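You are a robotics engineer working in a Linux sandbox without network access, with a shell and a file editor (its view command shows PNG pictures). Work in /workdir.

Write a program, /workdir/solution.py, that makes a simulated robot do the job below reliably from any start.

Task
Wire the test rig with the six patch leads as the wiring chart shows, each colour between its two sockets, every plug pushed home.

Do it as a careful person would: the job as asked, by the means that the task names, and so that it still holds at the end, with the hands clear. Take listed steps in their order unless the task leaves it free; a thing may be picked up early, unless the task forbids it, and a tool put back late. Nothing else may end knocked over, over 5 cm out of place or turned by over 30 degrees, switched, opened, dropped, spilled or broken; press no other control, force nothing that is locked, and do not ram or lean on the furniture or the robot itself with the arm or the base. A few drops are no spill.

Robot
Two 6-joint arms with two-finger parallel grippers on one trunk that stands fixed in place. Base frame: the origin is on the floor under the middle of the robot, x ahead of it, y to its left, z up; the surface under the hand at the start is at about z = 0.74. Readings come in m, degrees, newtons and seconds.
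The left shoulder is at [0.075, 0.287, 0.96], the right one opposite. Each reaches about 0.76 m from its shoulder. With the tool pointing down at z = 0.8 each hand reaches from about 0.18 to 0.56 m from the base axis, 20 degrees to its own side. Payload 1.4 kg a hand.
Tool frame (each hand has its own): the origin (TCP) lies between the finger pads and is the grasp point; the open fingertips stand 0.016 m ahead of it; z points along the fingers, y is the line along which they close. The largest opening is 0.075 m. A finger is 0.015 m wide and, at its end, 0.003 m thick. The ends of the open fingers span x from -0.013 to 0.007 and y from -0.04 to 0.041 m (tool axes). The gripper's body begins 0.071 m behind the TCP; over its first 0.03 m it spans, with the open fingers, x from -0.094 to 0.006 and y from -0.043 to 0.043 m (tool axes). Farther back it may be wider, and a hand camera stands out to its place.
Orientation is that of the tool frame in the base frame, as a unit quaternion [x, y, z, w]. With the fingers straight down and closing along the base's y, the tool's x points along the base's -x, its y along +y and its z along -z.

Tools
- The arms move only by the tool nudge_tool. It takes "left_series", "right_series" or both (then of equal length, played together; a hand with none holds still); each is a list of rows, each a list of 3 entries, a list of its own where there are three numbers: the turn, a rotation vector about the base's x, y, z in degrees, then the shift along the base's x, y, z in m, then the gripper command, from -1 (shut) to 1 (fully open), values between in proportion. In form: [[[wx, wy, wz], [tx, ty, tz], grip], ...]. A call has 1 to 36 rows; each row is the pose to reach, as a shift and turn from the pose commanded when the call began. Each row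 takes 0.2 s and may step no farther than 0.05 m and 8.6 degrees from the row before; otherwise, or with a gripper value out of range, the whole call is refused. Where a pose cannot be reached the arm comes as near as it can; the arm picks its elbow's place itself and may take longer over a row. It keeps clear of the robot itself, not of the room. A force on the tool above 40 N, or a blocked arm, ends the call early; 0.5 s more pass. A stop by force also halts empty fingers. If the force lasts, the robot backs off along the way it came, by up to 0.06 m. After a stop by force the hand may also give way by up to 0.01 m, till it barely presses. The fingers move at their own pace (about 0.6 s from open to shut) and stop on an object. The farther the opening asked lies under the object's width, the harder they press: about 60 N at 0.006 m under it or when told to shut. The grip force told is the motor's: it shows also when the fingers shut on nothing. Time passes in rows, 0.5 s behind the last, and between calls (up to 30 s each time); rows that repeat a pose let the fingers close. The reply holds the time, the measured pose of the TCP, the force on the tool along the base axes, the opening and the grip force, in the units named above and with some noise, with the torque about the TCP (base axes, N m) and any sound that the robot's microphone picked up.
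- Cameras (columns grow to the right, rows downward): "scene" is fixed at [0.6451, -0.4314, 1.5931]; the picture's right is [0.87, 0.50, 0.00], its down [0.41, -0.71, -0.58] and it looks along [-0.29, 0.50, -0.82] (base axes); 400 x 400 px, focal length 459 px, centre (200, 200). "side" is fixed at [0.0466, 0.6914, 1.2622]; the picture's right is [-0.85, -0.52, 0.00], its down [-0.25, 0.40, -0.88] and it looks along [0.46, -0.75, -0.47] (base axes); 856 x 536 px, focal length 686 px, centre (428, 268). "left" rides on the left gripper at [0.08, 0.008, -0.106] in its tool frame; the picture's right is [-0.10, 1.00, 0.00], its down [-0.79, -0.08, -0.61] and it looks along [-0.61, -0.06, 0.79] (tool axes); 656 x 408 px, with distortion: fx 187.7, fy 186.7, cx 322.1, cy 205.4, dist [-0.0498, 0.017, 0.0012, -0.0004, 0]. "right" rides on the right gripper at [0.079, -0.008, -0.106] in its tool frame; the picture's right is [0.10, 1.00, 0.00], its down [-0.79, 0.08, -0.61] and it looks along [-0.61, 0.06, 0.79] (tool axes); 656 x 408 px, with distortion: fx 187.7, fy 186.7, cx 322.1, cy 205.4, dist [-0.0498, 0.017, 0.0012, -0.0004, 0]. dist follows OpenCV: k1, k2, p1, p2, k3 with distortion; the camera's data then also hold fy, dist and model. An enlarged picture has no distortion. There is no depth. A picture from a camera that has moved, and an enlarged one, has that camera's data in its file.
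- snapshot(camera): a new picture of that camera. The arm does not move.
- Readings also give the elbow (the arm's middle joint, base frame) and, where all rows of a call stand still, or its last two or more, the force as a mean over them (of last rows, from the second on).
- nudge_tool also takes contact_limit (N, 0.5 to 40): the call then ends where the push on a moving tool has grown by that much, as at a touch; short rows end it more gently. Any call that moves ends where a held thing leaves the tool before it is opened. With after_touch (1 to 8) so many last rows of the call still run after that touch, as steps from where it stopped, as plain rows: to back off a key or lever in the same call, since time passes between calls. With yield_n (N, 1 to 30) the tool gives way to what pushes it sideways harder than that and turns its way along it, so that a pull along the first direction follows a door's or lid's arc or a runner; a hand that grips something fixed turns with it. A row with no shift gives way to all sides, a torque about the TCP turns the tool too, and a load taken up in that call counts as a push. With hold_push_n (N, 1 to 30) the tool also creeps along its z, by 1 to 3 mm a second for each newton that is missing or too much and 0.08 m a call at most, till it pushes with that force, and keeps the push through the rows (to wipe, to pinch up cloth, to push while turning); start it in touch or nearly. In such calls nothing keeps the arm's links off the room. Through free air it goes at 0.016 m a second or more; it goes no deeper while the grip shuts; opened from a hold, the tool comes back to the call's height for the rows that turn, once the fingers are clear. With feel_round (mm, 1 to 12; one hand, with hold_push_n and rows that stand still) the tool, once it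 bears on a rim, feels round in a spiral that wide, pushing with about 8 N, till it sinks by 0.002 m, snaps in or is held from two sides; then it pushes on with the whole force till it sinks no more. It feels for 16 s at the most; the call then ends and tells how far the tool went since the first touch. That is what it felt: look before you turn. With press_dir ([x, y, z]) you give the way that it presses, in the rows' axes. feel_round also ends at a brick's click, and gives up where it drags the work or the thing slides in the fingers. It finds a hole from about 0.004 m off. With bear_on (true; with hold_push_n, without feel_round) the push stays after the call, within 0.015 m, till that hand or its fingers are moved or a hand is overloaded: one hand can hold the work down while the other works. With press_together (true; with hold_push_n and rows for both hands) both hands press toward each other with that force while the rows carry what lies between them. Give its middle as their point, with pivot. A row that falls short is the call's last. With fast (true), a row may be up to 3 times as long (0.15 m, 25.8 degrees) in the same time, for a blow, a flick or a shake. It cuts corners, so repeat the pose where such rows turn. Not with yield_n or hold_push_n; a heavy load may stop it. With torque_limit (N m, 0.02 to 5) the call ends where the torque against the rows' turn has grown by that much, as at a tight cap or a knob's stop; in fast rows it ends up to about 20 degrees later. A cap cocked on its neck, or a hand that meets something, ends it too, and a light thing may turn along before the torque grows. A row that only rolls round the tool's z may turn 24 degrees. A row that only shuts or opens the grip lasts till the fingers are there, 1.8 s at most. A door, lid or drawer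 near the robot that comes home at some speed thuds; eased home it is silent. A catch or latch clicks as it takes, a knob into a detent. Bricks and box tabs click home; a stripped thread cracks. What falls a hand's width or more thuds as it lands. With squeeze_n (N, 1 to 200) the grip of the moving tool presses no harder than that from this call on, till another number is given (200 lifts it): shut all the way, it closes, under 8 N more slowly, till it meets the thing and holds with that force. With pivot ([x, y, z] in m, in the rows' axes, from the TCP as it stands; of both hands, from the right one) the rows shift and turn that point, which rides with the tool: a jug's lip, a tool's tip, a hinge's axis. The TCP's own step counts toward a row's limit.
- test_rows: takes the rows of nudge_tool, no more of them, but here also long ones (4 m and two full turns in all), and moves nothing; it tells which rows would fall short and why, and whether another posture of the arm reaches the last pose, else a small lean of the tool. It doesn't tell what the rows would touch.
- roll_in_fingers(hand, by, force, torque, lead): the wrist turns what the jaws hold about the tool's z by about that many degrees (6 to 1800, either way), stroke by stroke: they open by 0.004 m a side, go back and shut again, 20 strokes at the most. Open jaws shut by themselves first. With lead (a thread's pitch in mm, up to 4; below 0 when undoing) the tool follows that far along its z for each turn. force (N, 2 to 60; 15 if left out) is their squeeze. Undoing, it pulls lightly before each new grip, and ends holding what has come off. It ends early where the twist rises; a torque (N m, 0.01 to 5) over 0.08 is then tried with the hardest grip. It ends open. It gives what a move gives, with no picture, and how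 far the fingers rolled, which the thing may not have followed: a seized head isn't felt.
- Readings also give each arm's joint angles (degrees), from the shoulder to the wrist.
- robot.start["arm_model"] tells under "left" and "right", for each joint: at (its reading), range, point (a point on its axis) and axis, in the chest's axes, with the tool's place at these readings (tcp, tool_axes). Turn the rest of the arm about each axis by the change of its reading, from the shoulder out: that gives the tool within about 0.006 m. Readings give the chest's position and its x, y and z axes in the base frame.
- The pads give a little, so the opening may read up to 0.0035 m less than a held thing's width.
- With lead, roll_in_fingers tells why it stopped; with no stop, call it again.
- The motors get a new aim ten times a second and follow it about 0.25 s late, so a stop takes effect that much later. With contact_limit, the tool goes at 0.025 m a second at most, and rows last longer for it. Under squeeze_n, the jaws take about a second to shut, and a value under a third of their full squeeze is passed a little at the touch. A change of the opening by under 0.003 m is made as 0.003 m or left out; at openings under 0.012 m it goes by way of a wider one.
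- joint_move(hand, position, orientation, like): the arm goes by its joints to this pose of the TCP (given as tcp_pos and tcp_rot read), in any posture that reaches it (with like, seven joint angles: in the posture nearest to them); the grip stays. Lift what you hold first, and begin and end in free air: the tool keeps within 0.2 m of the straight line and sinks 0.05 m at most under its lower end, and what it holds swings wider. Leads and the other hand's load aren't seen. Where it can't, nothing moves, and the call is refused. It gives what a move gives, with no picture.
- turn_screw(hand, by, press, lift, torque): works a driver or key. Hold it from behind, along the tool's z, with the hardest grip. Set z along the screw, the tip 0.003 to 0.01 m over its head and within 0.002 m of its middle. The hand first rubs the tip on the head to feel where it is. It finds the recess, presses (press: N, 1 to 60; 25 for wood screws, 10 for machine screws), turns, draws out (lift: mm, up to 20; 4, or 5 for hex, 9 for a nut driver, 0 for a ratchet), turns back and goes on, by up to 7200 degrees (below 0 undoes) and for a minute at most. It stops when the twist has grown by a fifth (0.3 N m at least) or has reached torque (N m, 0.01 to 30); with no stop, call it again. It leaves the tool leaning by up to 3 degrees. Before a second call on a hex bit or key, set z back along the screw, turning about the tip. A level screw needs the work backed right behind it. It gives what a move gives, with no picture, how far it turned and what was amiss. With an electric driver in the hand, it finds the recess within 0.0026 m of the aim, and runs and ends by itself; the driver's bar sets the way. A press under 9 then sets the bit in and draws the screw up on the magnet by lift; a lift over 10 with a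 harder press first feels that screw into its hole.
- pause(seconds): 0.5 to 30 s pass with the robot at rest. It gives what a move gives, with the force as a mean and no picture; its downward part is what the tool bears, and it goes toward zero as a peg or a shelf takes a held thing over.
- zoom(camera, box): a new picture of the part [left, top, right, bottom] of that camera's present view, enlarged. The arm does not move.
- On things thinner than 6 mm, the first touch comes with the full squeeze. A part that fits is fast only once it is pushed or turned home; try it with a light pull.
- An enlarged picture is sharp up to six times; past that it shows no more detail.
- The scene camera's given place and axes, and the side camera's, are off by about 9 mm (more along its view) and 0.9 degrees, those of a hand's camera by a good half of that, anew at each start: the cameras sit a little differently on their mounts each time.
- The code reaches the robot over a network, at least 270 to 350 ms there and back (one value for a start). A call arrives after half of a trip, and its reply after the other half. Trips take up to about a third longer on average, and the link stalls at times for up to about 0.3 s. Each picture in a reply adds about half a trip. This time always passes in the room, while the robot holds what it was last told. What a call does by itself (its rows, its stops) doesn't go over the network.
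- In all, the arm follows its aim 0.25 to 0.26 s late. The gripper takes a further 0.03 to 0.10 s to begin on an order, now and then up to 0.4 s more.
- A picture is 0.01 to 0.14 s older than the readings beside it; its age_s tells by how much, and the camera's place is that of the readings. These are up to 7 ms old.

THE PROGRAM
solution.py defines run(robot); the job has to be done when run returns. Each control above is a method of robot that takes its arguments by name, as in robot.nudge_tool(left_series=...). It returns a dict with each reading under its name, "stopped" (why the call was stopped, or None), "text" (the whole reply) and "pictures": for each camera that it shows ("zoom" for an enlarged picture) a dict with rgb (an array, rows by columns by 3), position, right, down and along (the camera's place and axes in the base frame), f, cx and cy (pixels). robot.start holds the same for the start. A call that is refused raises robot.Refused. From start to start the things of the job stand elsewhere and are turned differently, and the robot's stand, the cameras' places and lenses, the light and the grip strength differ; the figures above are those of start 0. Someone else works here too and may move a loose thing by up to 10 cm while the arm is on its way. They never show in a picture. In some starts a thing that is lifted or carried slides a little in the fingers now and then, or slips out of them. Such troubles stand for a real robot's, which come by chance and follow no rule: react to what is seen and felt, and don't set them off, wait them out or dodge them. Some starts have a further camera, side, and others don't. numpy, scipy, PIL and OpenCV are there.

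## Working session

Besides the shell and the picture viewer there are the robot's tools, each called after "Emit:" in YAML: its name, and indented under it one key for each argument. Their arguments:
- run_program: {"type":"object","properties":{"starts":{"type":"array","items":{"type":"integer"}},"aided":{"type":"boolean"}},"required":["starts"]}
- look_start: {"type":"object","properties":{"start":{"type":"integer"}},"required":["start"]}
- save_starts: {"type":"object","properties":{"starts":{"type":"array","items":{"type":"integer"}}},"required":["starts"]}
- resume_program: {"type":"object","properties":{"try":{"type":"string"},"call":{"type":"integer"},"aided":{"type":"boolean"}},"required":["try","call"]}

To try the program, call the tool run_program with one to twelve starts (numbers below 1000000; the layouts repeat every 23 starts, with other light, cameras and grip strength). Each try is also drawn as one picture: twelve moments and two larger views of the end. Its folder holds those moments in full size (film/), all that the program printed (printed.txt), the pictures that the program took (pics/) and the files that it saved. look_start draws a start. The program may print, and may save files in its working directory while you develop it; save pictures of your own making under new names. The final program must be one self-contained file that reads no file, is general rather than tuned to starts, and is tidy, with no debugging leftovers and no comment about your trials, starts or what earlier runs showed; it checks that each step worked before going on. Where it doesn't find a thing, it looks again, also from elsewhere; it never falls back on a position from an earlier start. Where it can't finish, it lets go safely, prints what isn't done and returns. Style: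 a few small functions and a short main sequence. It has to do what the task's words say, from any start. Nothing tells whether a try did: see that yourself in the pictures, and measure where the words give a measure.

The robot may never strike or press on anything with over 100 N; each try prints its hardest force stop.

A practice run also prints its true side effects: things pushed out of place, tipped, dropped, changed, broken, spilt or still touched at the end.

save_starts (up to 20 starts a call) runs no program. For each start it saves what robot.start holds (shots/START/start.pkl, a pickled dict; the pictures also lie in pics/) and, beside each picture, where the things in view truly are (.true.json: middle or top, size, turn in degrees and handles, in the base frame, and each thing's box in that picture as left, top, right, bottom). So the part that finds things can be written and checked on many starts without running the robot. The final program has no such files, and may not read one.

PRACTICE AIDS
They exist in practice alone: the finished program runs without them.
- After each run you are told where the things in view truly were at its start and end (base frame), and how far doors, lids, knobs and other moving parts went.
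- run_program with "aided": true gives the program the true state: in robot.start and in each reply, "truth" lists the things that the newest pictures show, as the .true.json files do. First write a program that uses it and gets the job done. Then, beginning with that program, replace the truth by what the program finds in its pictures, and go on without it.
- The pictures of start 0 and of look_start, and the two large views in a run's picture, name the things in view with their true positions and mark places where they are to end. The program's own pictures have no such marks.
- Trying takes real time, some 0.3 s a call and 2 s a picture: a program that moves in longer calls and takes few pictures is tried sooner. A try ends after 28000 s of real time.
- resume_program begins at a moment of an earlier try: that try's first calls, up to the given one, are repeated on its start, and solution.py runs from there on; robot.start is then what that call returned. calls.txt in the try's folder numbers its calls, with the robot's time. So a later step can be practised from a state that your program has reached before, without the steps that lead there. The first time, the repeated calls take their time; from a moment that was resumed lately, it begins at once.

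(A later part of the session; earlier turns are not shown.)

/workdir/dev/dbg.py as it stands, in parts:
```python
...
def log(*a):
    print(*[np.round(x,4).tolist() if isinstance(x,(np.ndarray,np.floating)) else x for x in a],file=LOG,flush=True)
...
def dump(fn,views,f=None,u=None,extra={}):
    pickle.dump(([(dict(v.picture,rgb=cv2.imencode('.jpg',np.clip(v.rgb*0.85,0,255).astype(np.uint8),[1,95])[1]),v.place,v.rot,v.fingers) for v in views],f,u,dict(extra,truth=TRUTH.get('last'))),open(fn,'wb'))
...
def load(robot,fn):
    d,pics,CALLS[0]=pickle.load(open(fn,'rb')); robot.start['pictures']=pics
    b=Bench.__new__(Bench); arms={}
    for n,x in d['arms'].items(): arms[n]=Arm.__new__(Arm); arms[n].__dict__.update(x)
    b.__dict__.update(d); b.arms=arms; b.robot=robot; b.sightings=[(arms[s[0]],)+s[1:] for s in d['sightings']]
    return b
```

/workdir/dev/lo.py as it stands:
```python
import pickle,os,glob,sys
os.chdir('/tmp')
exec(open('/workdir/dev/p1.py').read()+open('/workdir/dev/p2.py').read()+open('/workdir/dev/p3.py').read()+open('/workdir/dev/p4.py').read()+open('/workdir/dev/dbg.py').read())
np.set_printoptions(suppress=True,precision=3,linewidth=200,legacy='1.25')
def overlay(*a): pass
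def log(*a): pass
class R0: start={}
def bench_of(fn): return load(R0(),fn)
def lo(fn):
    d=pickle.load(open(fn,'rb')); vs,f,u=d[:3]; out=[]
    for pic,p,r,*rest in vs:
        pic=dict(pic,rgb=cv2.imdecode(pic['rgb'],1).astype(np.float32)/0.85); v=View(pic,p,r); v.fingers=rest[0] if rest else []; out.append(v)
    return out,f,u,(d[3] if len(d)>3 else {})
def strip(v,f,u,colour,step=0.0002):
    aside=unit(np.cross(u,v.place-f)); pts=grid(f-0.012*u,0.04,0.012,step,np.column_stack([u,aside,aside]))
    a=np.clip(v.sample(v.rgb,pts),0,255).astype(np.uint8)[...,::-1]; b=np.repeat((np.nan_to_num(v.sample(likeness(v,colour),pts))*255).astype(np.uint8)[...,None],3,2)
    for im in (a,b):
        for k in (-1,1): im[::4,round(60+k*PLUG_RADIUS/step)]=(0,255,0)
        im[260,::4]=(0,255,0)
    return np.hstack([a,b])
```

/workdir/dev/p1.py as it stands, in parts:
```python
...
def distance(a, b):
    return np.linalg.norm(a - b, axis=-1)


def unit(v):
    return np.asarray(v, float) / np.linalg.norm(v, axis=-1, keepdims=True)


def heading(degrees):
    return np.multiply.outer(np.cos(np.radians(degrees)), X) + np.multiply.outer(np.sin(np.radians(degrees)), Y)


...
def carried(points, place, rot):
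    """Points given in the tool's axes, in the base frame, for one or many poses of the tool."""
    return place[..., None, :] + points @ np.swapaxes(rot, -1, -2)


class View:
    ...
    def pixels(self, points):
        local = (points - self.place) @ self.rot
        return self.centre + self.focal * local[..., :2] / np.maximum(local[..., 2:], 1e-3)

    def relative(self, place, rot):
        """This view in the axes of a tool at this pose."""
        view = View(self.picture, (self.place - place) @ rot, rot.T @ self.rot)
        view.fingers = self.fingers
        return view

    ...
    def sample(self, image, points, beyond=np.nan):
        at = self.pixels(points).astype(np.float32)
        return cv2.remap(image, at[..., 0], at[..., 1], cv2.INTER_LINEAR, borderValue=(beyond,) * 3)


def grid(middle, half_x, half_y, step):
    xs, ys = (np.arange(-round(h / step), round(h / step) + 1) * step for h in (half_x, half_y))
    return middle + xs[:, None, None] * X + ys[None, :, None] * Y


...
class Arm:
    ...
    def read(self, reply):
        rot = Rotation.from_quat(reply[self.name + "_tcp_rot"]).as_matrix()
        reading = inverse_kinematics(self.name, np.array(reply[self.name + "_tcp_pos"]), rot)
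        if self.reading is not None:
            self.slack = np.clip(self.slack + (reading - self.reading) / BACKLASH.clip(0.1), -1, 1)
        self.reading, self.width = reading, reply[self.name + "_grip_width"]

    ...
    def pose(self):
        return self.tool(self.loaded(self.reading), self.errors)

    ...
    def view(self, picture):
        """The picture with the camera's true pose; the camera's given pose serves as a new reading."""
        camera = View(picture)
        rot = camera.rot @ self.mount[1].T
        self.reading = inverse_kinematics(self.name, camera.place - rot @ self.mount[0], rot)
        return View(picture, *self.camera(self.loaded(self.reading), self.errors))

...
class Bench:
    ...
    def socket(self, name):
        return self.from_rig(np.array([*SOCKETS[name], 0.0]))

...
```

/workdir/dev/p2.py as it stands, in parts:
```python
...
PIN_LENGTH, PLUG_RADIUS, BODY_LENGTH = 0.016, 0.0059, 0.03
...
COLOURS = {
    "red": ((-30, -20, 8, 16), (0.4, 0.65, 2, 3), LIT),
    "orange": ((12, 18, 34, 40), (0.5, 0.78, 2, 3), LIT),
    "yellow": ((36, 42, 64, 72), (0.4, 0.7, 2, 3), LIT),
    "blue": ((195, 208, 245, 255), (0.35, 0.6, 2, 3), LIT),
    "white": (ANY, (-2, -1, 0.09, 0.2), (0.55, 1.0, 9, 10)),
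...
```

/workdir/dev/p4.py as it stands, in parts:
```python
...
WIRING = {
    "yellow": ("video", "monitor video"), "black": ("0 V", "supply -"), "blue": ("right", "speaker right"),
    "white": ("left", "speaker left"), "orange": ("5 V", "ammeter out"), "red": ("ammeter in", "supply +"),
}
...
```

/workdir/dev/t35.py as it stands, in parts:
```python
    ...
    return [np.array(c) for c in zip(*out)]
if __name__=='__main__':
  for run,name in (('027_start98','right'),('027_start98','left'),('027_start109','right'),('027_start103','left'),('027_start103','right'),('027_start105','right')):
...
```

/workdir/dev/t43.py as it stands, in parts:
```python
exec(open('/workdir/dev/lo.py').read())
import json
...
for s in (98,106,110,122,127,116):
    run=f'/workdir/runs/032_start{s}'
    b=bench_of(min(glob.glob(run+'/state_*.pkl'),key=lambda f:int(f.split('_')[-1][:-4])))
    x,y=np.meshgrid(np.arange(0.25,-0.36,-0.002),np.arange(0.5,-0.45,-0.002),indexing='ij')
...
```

View /workdir/v/a.png

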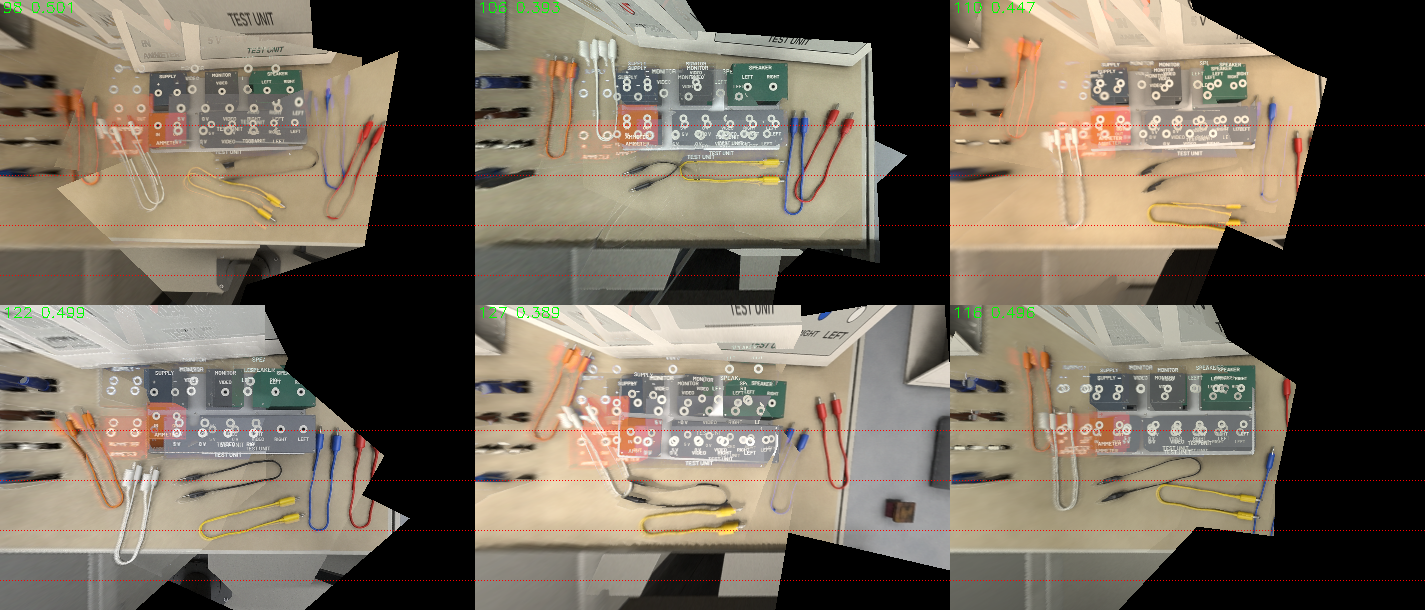

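```bash
cd /workdir && cat > dev/t44.py <<'EOT'
exec(open('/workdir/dev/lo.py').read())
# first pre-insertion look at a socket in every run; cached
def looks(pattern):
    res=[]
    for run in sorted(glob.glob('/workdir/runs/'+pattern)):
        if not glob.glob(run+'/state_*.pkl'): continue
        b=bench_of(min(glob.glob(run+'/state_*.pkl'),key=lambda f:int(f.split('_')[-1][:-4]))); seen=set()
        for fn in sorted(glob.glob(run+'/o*.pkl')):
            vs,f,u,ex=lo(fn)
            if f is None or np.linalg.norm(f)>0.1 or np.linalg.norm(vs[-1].place-vs[0].place)>0.02 : continue
            cands=[(np.linalg.norm(a.view(vs[-1].picture).relative(*a.pose()).place-vs[-1].place),n) for n,a in b.arms.items()]
            a=b.arms[min(cands)[1]]; v=a.view(vs[-1].picture)
            tip=carried(f+PIN_LENGTH*u,*a.pose())[0]; sk=min(WIRING[ex['colour']],key=lambda s:distance(b.socket(s),tip)); h=b.socket(sk)
            if distance(h,tip)>0.03 or sk in seen: continue
            seen.add(sk); c=v.pixels(h); s=v.focal*0.045/((h-v.place)@v.rot[:,2]); M=np.array([[s/75,0,c[0]-s],[0,s/75,c[1]-s]])
            im=np.ascontiguousarray(cv2.warpAffine(cv2.GaussianBlur((255*np.clip(v.rgb/255,0,1)**0.7).astype(np.uint8),(0,0),0.9),M,(150,150),flags=cv2.WARP_INVERSE_MAP|cv2.INTER_LINEAR)[...,::-1])
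            cv2.putText(im,run.split('/')[-1][1:].replace('start','')+a.name[0],(2,11),0,0.38,(0,255,0),1); res.append((sk,im))
    return res
fn='/tmp/looks_%s.pkl'%sys.argv[1].replace('*','').replace('[','').replace(']','')
if not os.path.exists(fn): pickle.dump(looks(sys.argv[1]),open(fn,'wb'))
res=pickle.load(open(fn,'rb')); ims=[]
for sk in sys.argv[2:]:
    ims+=[im for s,im in res if s==sk]; ims+=[0*ims[0]]*(-len(ims)%10)
cv2.imwrite('/workdir/v/a.png',np.vstack([np.hstack(ims[k:k+10]) for k in range(0,len(ims),10)]))
EOT
python3 dev/t44.py "0[23][257]_*" "speaker left" "ammeter out" "ammeter in"
```

```text
(no output)
```

View /workdir/v/a.png

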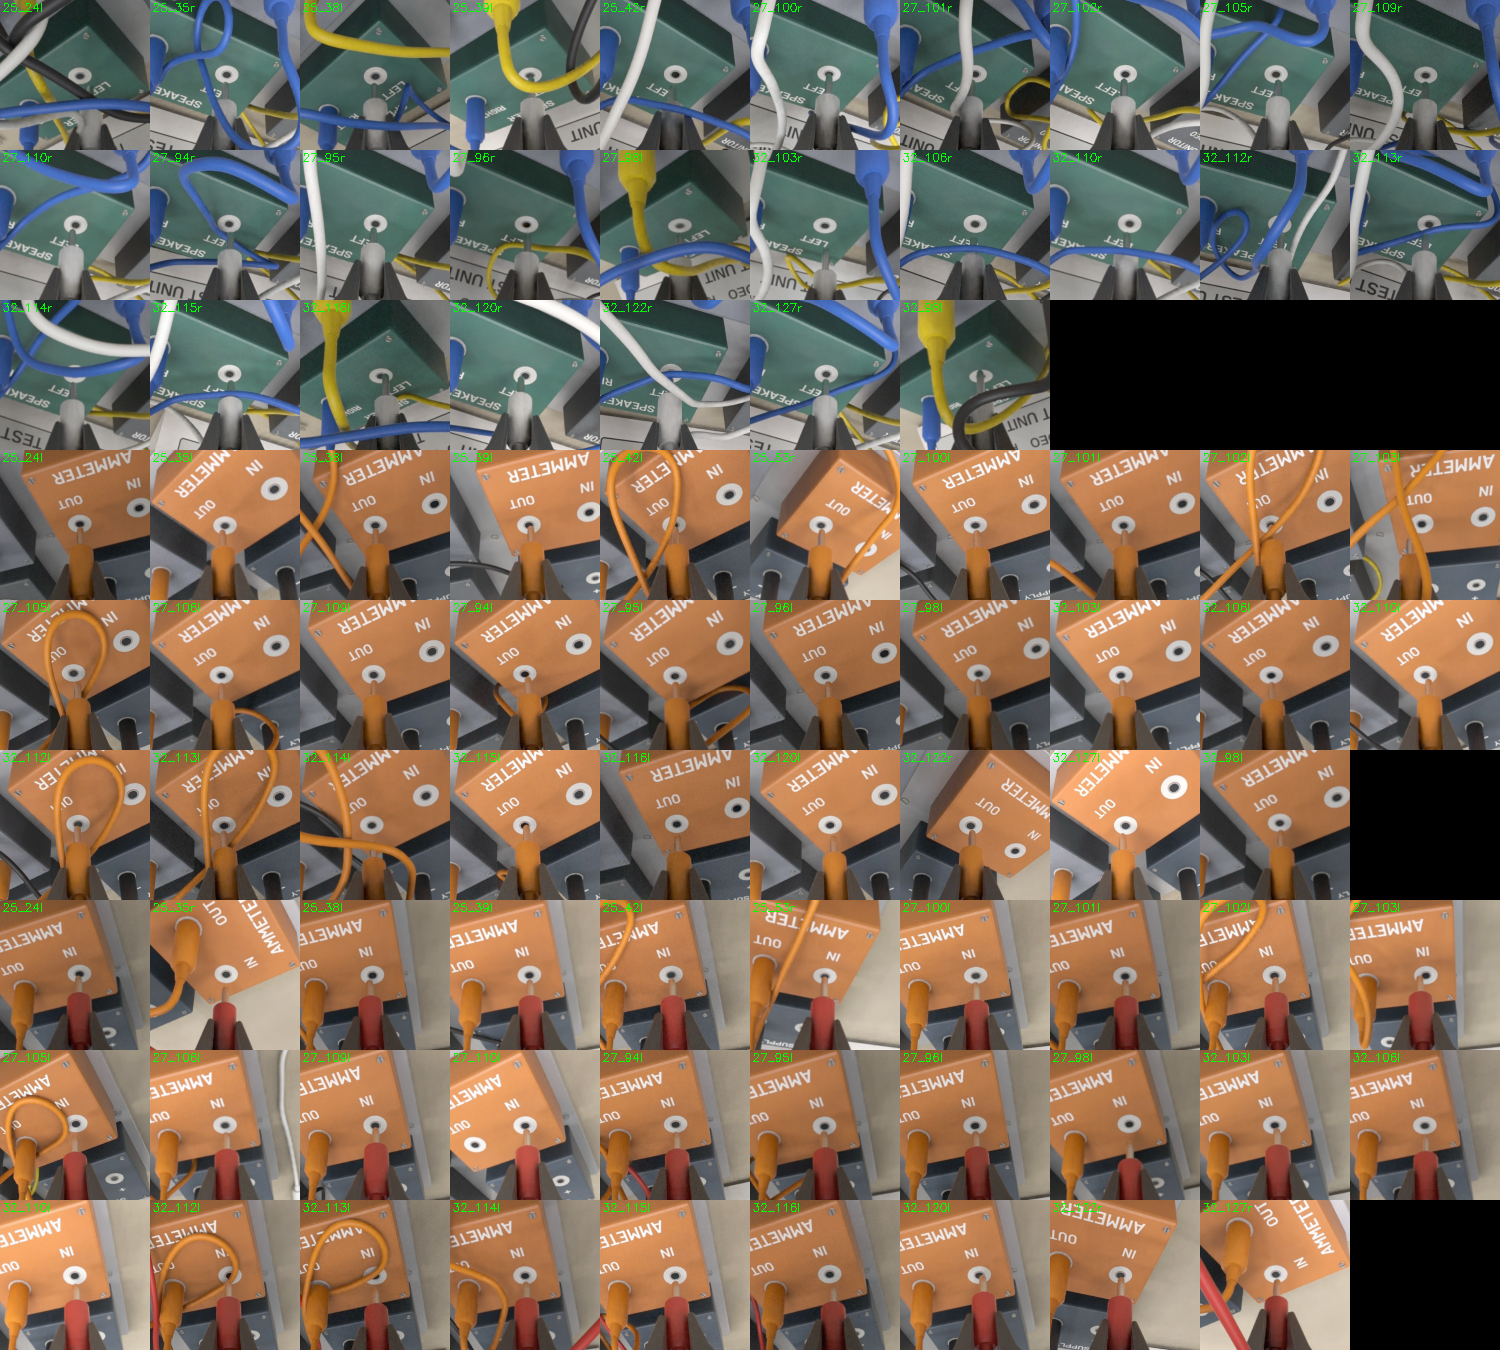

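```bash
cd /workdir && cat > dev/t45.py <<'EOT'
exec(open('/workdir/dev/lo.py').read())
# all rim views with the true height of the plug
def rims(pattern):
    out=[]
    for fn in sorted(glob.glob(f'/workdir/runs/{pattern}/r*.pkl')):
        (v,),h,u,ex=lo(fn); ts=[t['centre'] for t in (ex.get('truth') or []) if t['name']==ex['colour']+' plug' and distance(np.array(t['centre'])[:2],h[:2])<0.03]
        out.append((fn,ex['colour'],ts[0][2] if ts else None))
    return out
if not os.path.exists('/tmp/rims.pkl'): pickle.dump(rims('0[23][257]_*'),open('/tmp/rims.pkl','wb'))
R=pickle.load(open('/tmp/rims.pkl','rb'))
def thumb(fn,size=190,half=0.021,up=0.014):
    (v,),h,u,ex=lo(fn); p=h+up*Z; c=v.pixels(p); s=v.focal*half/((p-v.place)@v.rot[:,2]); M=np.array([[2*s/size,0,c[0]-s],[0,2*s/size,c[1]-s]])
    return np.ascontiguousarray(cv2.warpAffine((255*np.clip(v.rgb/255,0,1)**0.8).astype(np.uint8),M,(size,size),flags=cv2.WARP_INVERSE_MAP|cv2.INTER_LINEAR)[...,::-1])
def show(items,cols=8):
    ims=[]
    for fn,txt in items:
        im=thumb(fn); cv2.putText(im,fn.split('/')[-2][1:].replace('start','')+' '+txt,(2,11),0,0.4,(0,255,0),1); ims.append(im)
    ims+=[0*ims[0]]*(-len(ims)%cols); cv2.imwrite('/workdir/v/a.png',np.vstack([np.hstack(ims[k:k+cols]) for k in range(0,len(ims),cols)]))
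if __name__=='__main__' and len(sys.argv)>1:
    import collections; print(collections.Counter(r[2] for r in R))
    pos=[r for r in R if r[2] and r[2]>0.7835]; w=[r for r in R if r[1]=='white' and r[2]==0.783]
    show([(r[0],str(r[2])) for r in pos[:32]+w[::len(w)//15][:16]])
EOT
python3 dev/t45.py x
```

```text
Counter({0.783: 491, None: 110, 0.784: 6, 0.786: 3, 0.787: 1, 0.785: 1})
```

View /workdir/v/a.png

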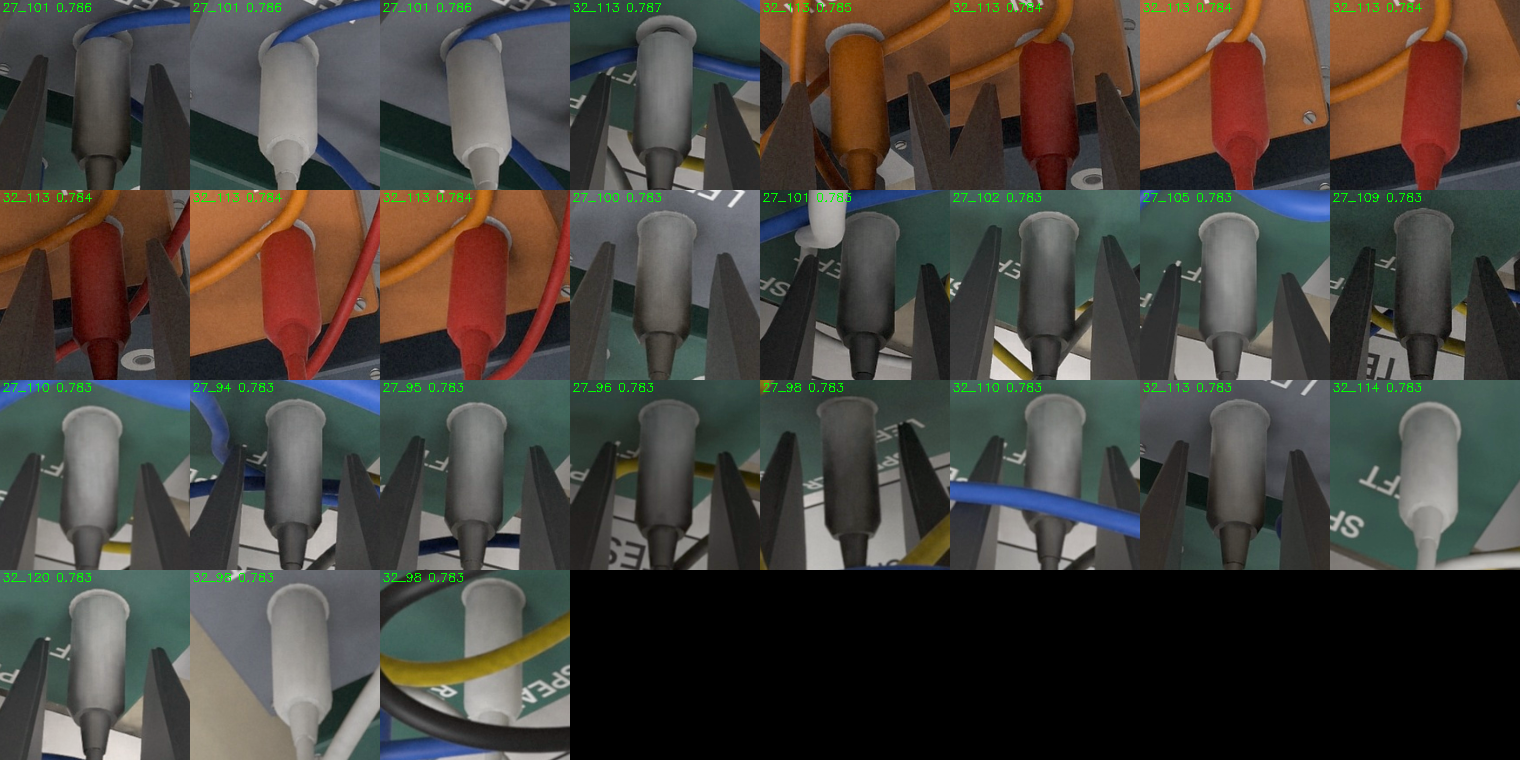

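```bash
cd /workdir && cat > dev/t46.py <<'EOT'
sys_argv=__import__('sys').argv; args=sys_argv[1:]; del sys_argv[1:]
exec(open('/workdir/dev/t45.py').read())
def ring_centre(view,hole,R=0.007):
    toward=heading(np.degrees(np.arctan2(*(view.place-hole)[1::-1]))+np.arange(-96,97,12))
    mids=grid(hole,0.008,0.008,0.0002).reshape(-1,1,3); grey=np.log(cv2.GaussianBlur(np.float32(view.rgb).min(axis=2),(0,0),1)+10)
    step=view.sample(grey,mids+(R-0.0004)*toward,0)-view.sample(grey,mids+(R+0.0004)*toward,0)
    s=np.tanh(4*step).mean(axis=1); return mids[s.argmax(),0],s.max(),step[s.argmax()]
if __name__=='__main__':
  neg=[r for r in R if r[2]==0.783]; acc={c:[] for c in COLOURS}; Rs=[]; off=[]
  for fn,c,z in neg[::2]:
    (v,),h,u,ex=lo(fn); m,s,_=ring_centre(v,h); off.append((m-h)[:2]*1000)
    Rs.append([ring_centre(v,h,r)[1] for r in (0.0066,0.0068,0.007,0.0072,0.0074)] if len(Rs)<25 else Rs[-1])
    if s<0.7: continue
    t0=np.degrees(np.arctan2(*(v.place-m)[1::-1])); g=np.log(cv2.GaussianBlur(np.float32(v.rgb),(0,0),1)+15); g=np.sqrt((cv2.Sobel(g,-1,1,0)**2+cv2.Sobel(g,-1,0,1)**2).sum(2))
    r,zz=np.meshgrid(np.arange(0,0.009,0.0001),np.arange(0.05,-0.004,-0.0001))
    pts=m+r.reshape(-1,1,1)*heading(t0+np.arange(-75,76,15))+zz.reshape(-1,1,1)*Z
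    acc[c].append(np.concatenate([np.median(np.tanh(v.sample(g,p,0)),axis=1) for p in np.array_split(pts,4)]).reshape(r.shape))
  print(np.mean(Rs[:25],0),np.percentile(np.abs(off),[50,90,99],axis=0))
  ims=[cv2.resize(np.clip(np.mean(a,0)*400,0,255).astype(np.uint8),None,fx=2,fy=1.4) for c,a in acc.items() if a]
  for im in ims:
      for z in range(0,50,5): im[round((50-z)*14)%len(im),::6]=255
      for r in range(0,9): im[::8,r*20]=255
  cv2.imwrite('/workdir/v/a.png',np.hstack(ims)); print([(c,len(a)) for c,a in acc.items()])
EOT
python3 dev/t46.py
```

```text
[0.788 0.901 0.918 0.911 0.864] [[0.8  0.6 ]
 [3.4  2.  ]
 [6.11 6.31]]
[('red', 53), ('orange', 47), ('yellow', 47), ('blue', 0), ('white', 39), ('black', 47)]
```

View /workdir/v/a.png

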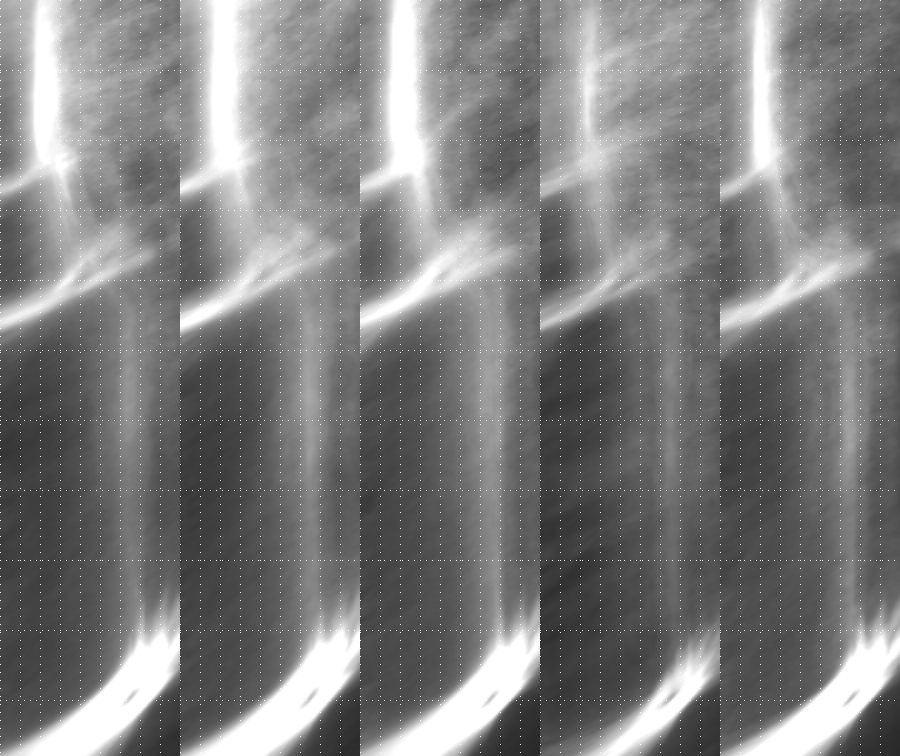

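```bash
cd /workdir && cat > dev/t47.py <<'EOT'
src=open('/workdir/dev/t46.py').read(); exec(src[:src.index("if __name__")])
fnc='/tmp/hs.pkl'
HS=np.arange(-0.003,0.0071,0.0002)
ARCS=[(0.0059,0.0),(0.0057,0.0),(0.0046,0.0303),(0.005,0.0305),(0.0042,0.030),(0.0033,0.0298),(0.0023,0.038)]
if not os.path.exists(fnc):
  out=[]
  for fn,c,z in R:
    (v,),h,u,ex=lo(fn); m,s,step=ring_centre(v,h)
    t0=np.degrees(np.arctan2(*(v.place-m)[1::-1])); g=np.log(cv2.GaussianBlur(np.float32(v.rgb),(0,0),1)+15)
    tw=heading(t0+np.arange(-60,61,10)); sc=[]
    for r,zz in ARCS:
        pts=m+r*tw+(zz+HS)[:,None,None]*Z
        sc.append(v.sample(g,pts-0.0005*Z,0)-v.sample(g,pts+0.0005*Z,0))
    out.append((fn,c,z,s,step,np.array(sc),np.degrees(np.arccos(unit(v.place-m)[2])),distance(v.place,m)))
  pickle.dump(out,open(fnc,'wb'))
out=pickle.load(open(fnc,'rb'))
def est(o,ks,gain=6): 
    s=sum(np.tanh(gain*np.linalg.norm(o[5][k],axis=-1)).mean(1) for k in ks); return HS[s.argmax()]*1000
if not args:
  print('view angle',np.percentile([o[6] for o in out],[0,10,50,90,100]))
  for ks in ([0],[1],[2],[3],[4],[5],[6],[0,2],[0,2,6],[0,2,5,6]):
    line=[]
    for cs in (('white',),('black',),('red','orange','yellow')):
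        e=np.array([est(o,ks) for o in out if o[2]==0.783 and o[1] in cs and o[3]>0.6]); line.append('%s med %.1f 10-90 %.1f %.1f bad %d/%d'%(cs[0][0],np.median(e),*np.percentile(e,[10,90]),(abs(e-np.median(e))>1).sum(),len(e)))
    print(ks,' | '.join(line),np.round([est(o,ks) for o in out if o[2] and o[2]>0.7835],1)[:6])
EOT
python3 dev/t47.py
```

```text
view angle [29.144 32.082 45.07  50.6   64.23 ]
[0] w med -1.4 10-90 -2.2 -1.2 bad 10/88 | b med 0.8 10-90 0.4 1.0 bad 0/95 | r med 0.8 10-90 0.4 1.2 bad 9/298 [-1.4 -2.2 -0.4 -1.4 -1.2  2.4]
[1] w med -1.6 10-90 -2.6 -0.4 bad 25/88 | b med 0.4 10-90 0.0 0.6 bad 2/95 | r med 0.4 10-90 0.0 0.8 bad 7/298 [-1.6 -2.4 -0.6 -1.6 -1.4  1.4]
[2] w med 0.5 10-90 -0.8 2.7 bad 47/88 | b med -0.2 10-90 -0.8 1.5 bad 22/95 | r med 0.4 10-90 -0.6 2.0 bad 145/298 [-1.2  3.4  2.8  2.2  1.6  1.2]
[3] w med 1.0 10-90 -0.8 3.1 bad 58/88 | b med -0.2 10-90 -0.6 2.1 bad 30/95 | r med 0.9 10-90 -0.6 2.4 bad 165/298 [-1.   3.8  3.4  2.4  2.   1.4]
[4] w med 0.5 10-90 -1.0 2.4 bad 44/88 | b med -0.4 10-90 -0.8 1.3 bad 28/95 | r med 0.4 10-90 -0.6 1.8 bad 132/298 [-0.8  3.2  2.8  2.8  1.8  1.4]
[5] w med -0.2 10-90 -1.3 1.3 bad 37/88 | b med -0.8 10-90 -1.4 0.3 bad 18/95 | r med -0.4 10-90 -1.2 0.6 bad 81/298 [-1.6  2.2  2.   2.   1.   0.8]
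[6] w med 0.2 10-90 -0.6 1.9 bad 28/88 | b med 0.2 10-90 -0.7 1.0 bad 14/95 | r med 0.4 10-90 -0.6 1.2 bad 79/298 [-0.6  2.6  2.4  2.4  1.6  1.4]
[0, 2] w med -0.3 10-90 -1.4 0.6 bad 17/88 | b med 0.0 10-90 -1.0 1.2 bad 37/95 | r med 0.6 10-90 -1.0 1.8 bad 86/298 [-1.2  3.4  3.2  2.2  2.   1.4]
[0, 2, 6] w med 0.2 10-90 -1.0 1.0 bad 31/88 | b med 0.0 10-90 -0.8 1.1 bad 26/95 | r med 0.4 10-90 -0.8 1.6 bad 103/298 [-0.8  2.8  3.   2.4  1.6  1.4]
[0, 2, 5, 6] w med 0.0 10-90 -1.0 1.0 bad 26/88 | b med 0.0 10-90 -1.0 0.6 bad 17/95 | r med 0.2 10-90 -0.8 1.0 bad 80/298 [-1.   2.8  2.8  2.4  1.4  1.4]
```

```bash
cd /workdir && cat > dev/t48.py <<'EOT'
__import__('sys').argv[1:]=['x']
exec(open('/workdir/dev/t47.py').read())
def prof(o): return np.abs(np.median(o[5][0].mean(-1),axis=1))     # foot arc, signed grey step, median over the arc
def prof2(o): return np.linalg.norm(np.median(o[5][0],axis=1),axis=-1)/3**.5
W=(HS>0.0019)&(HS<0.0065)
for c in COLOURS:
    e=np.array([prof2(o)[W].max() for o in out if o[1]==c and (o[2]==0.783 or c=='blue') and o[3]>0.6]); print(c,len(e),np.percentile(e,[50,75,90,95,98,100]))
for o in out:
    if o[2] and o[2]>0.7835: print(o[0][-18:],o[1],o[2],'%.2f'%o[3],'%.3f at %.1f'%(prof2(o)[W].max(),HS[W][prof2(o)[W].argmax()]*1000), 'angle %.0f'%o[6])
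import matplotlib; matplotlib.use('Agg'); import matplotlib.pyplot as P
f,ax=P.subplots(1,3,figsize=(14,4))
for a,cs in zip(ax,(('white',),('black',),('red','orange','yellow'))):
    for o in out:
        if o[1] in cs and o[2] and o[3]>0.6: a.plot(HS*1000,np.median(o[5][0].mean(-1),axis=1),'r' if o[2]>0.7835 else 'k',lw=1.5 if o[2]>0.7835 else .25,zorder=o[2]*1000)
ax[0].set_ylim(-.4,.4); P.tight_layout(); P.savefig('/workdir/v/a.png',dpi=90)
EOT
python3 dev/t48.py
```

```text
red 104 [0.106 0.166 0.238 0.26  0.38  0.55 ]
orange 97 [0.136 0.205 0.289 0.31  0.353 0.422]
yellow 97 [0.117 0.163 0.207 0.216 0.239 0.251]
blue 98 [0.074 0.098 0.146 0.201 0.229 0.322]
white 88 [0.03  0.035 0.039 0.043 0.1   0.322]
black 95 [0.066 0.12  0.17  0.192 0.258 0.324]
_start101/r063.pkl white 0.786 0.60 0.016 at 4.6 angle 52
_start101/r064.pkl white 0.786 0.70 0.234 at 3.0 angle 35
_start101/r065.pkl white 0.786 0.61 0.357 at 3.0 angle 44
_start113/r063.pkl white 0.787 1.00 0.380 at 4.0 angle 47
_start113/r077.pkl orange 0.785 0.95 0.474 at 3.2 angle 48
_start113/r088.pkl red 0.784 0.80 0.328 at 2.0 angle 49
_start113/r089.pkl red 0.784 0.76 0.383 at 2.0 angle 33
_start113/r090.pkl red 0.784 0.75 0.387 at 2.0 angle 41
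_start113/r094.pkl red 0.784 0.72 0.253 at 3.4 angle 50
_start113/r095.pkl red 0.784 0.50 0.257 at 3.6 angle 34
_start113/r096.pkl red 0.784 0.63 0.253 at 2.0 angle 41Traceback (most recent call last):
  File "/workdir/dev/t48.py", line 10, in <module>
    import matplotlib; matplotlib.use('Agg'); import matplotlib.pyplot as P
    ^^^^^^^^^^^^^^^^^
ModuleNotFoundError: No module named 'matplotlib'
```

```bash
cd /workdir && cat > dev/t49.py <<'EOT'
__import__('sys').argv[1:]=[]
exec(open('/workdir/dev/t45.py').read())
def foot_shown(view, hole):
    toward = heading(np.degrees(np.arctan2(*(view.place - hole)[1::-1])) + np.arange(-90, 91, 10))
    grey = np.log(cv2.GaussianBlur(np.float32(view.rgb).min(axis=2), (0, 0), 1) + 10)
    middles = grid(hole, 0.008, 0.008, 0.0002).reshape(-1, 1, 3)
    rims = np.tanh(8 * (view.sample(grey, middles + 0.0066 * toward, 0) - view.sample(grey, middles + 0.0074 * toward, 0)))
    sharp=np.tanh(2 * (view.sample(grey, middles + 0.0066 * toward, 0) - view.sample(grey, middles + 0.0074 * toward, 0))).mean(1)
    best=np.argmax(sharp+rims.mean(1))
    heights = np.arange(0.0006, 0.0061, 0.0002)
    feet = middles[best] + PLUG_RADIUS * toward[3:-3] + heights[:, None, None] * Z
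    steps = abs(np.median(view.sample(grey, feet - 0.0005 * Z, 0) - view.sample(grey, feet + 0.0005 * Z, 0), axis=1))
    return rims[best].mean(), heights[np.argmax(np.maximum(steps,0.08))], steps.max()
res=[]
for fn,c,z in R:
    (v,),h,u,ex=lo(fn); res.append((fn,c,z,*foot_shown(v,h)))
pickle.dump(res,open('/tmp/feet.pkl','wb'))
for c in COLOURS:
    e=np.array([r[3:] for r in res if r[1]==c and (r[2]==0.783 or c=='blue')]); print(c,len(e),'rim',np.percentile(e[:,0],[2,5,10,25,50]).round(2),'h',np.percentile(e[e[:,0]>0.7,1]*1000,[5,50,90,95,98,100]))
for r in res:
    if r[2] and r[2]>0.7835: print(r[0][-14:],r[1:3],np.round([r[3],r[4]*1000,r[5]],2))
bad=[r for r in res if (r[2]==0.783 or r[1]=='blue') and (r[3]<0.75 or r[4]>0.0015)]; print(len(bad))
show([(r[0],'%.2f %.1f'%(r[3],r[4]*1000)) for r in bad[:40]])
EOT
python3 dev/t49.py
```

```text
red 107 rim [0.58 0.73 0.96 1.   1.  ] h [0.6   1.    1.2   1.2   1.392 1.6  ]
orange 98 rim [0.79 0.98 0.99 0.99 1.  ] h [0.6 1.  1.4 1.4 1.6 1.6]
yellow 98 rim [0.93 0.97 0.98 0.99 1.  ] h [0.6 1.  1.2 1.2 1.2 1.2]
blue 103 rim [0.35 0.81 0.99 0.99 1.  ] h [0.6   0.8   1.    1.2   1.212 2.4  ]
white 91 rim [0.69 0.76 0.88 0.99 1.  ] h [0.6   0.6   0.64  1.2   2.016 6.   ]
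black 97 rim [0.81 0.98 0.99 0.99 1.  ] h [0.6 0.8 1.  1.  1.2 1.4]
rt101/r063.pkl ('white', 0.786) [0.72 0.6  0.02]
rt101/r064.pkl ('white', 0.786) [0.8  3.2  0.29]
rt101/r065.pkl ('white', 0.786) [0.71 3.   0.54]
rt113/r063.pkl ('white', 0.787) [1.  3.8 0.4]
rt113/r077.pkl ('orange', 0.785) [0.99 2.8  0.93]
rt113/r088.pkl ('red', 0.784) [0.91 1.6  0.49]
rt113/r089.pkl ('red', 0.784) [0.76 1.8  0.59]
rt113/r090.pkl ('red', 0.784) [0.82 1.6  0.63]
rt113/r094.pkl ('red', 0.784) [0.74 3.6  0.25]
rt113/r095.pkl ('red', 0.784) [0.57 4.2  0.38]
rt113/r096.pkl ('red', 0.784) [0.66 1.8  0.65]
27
```

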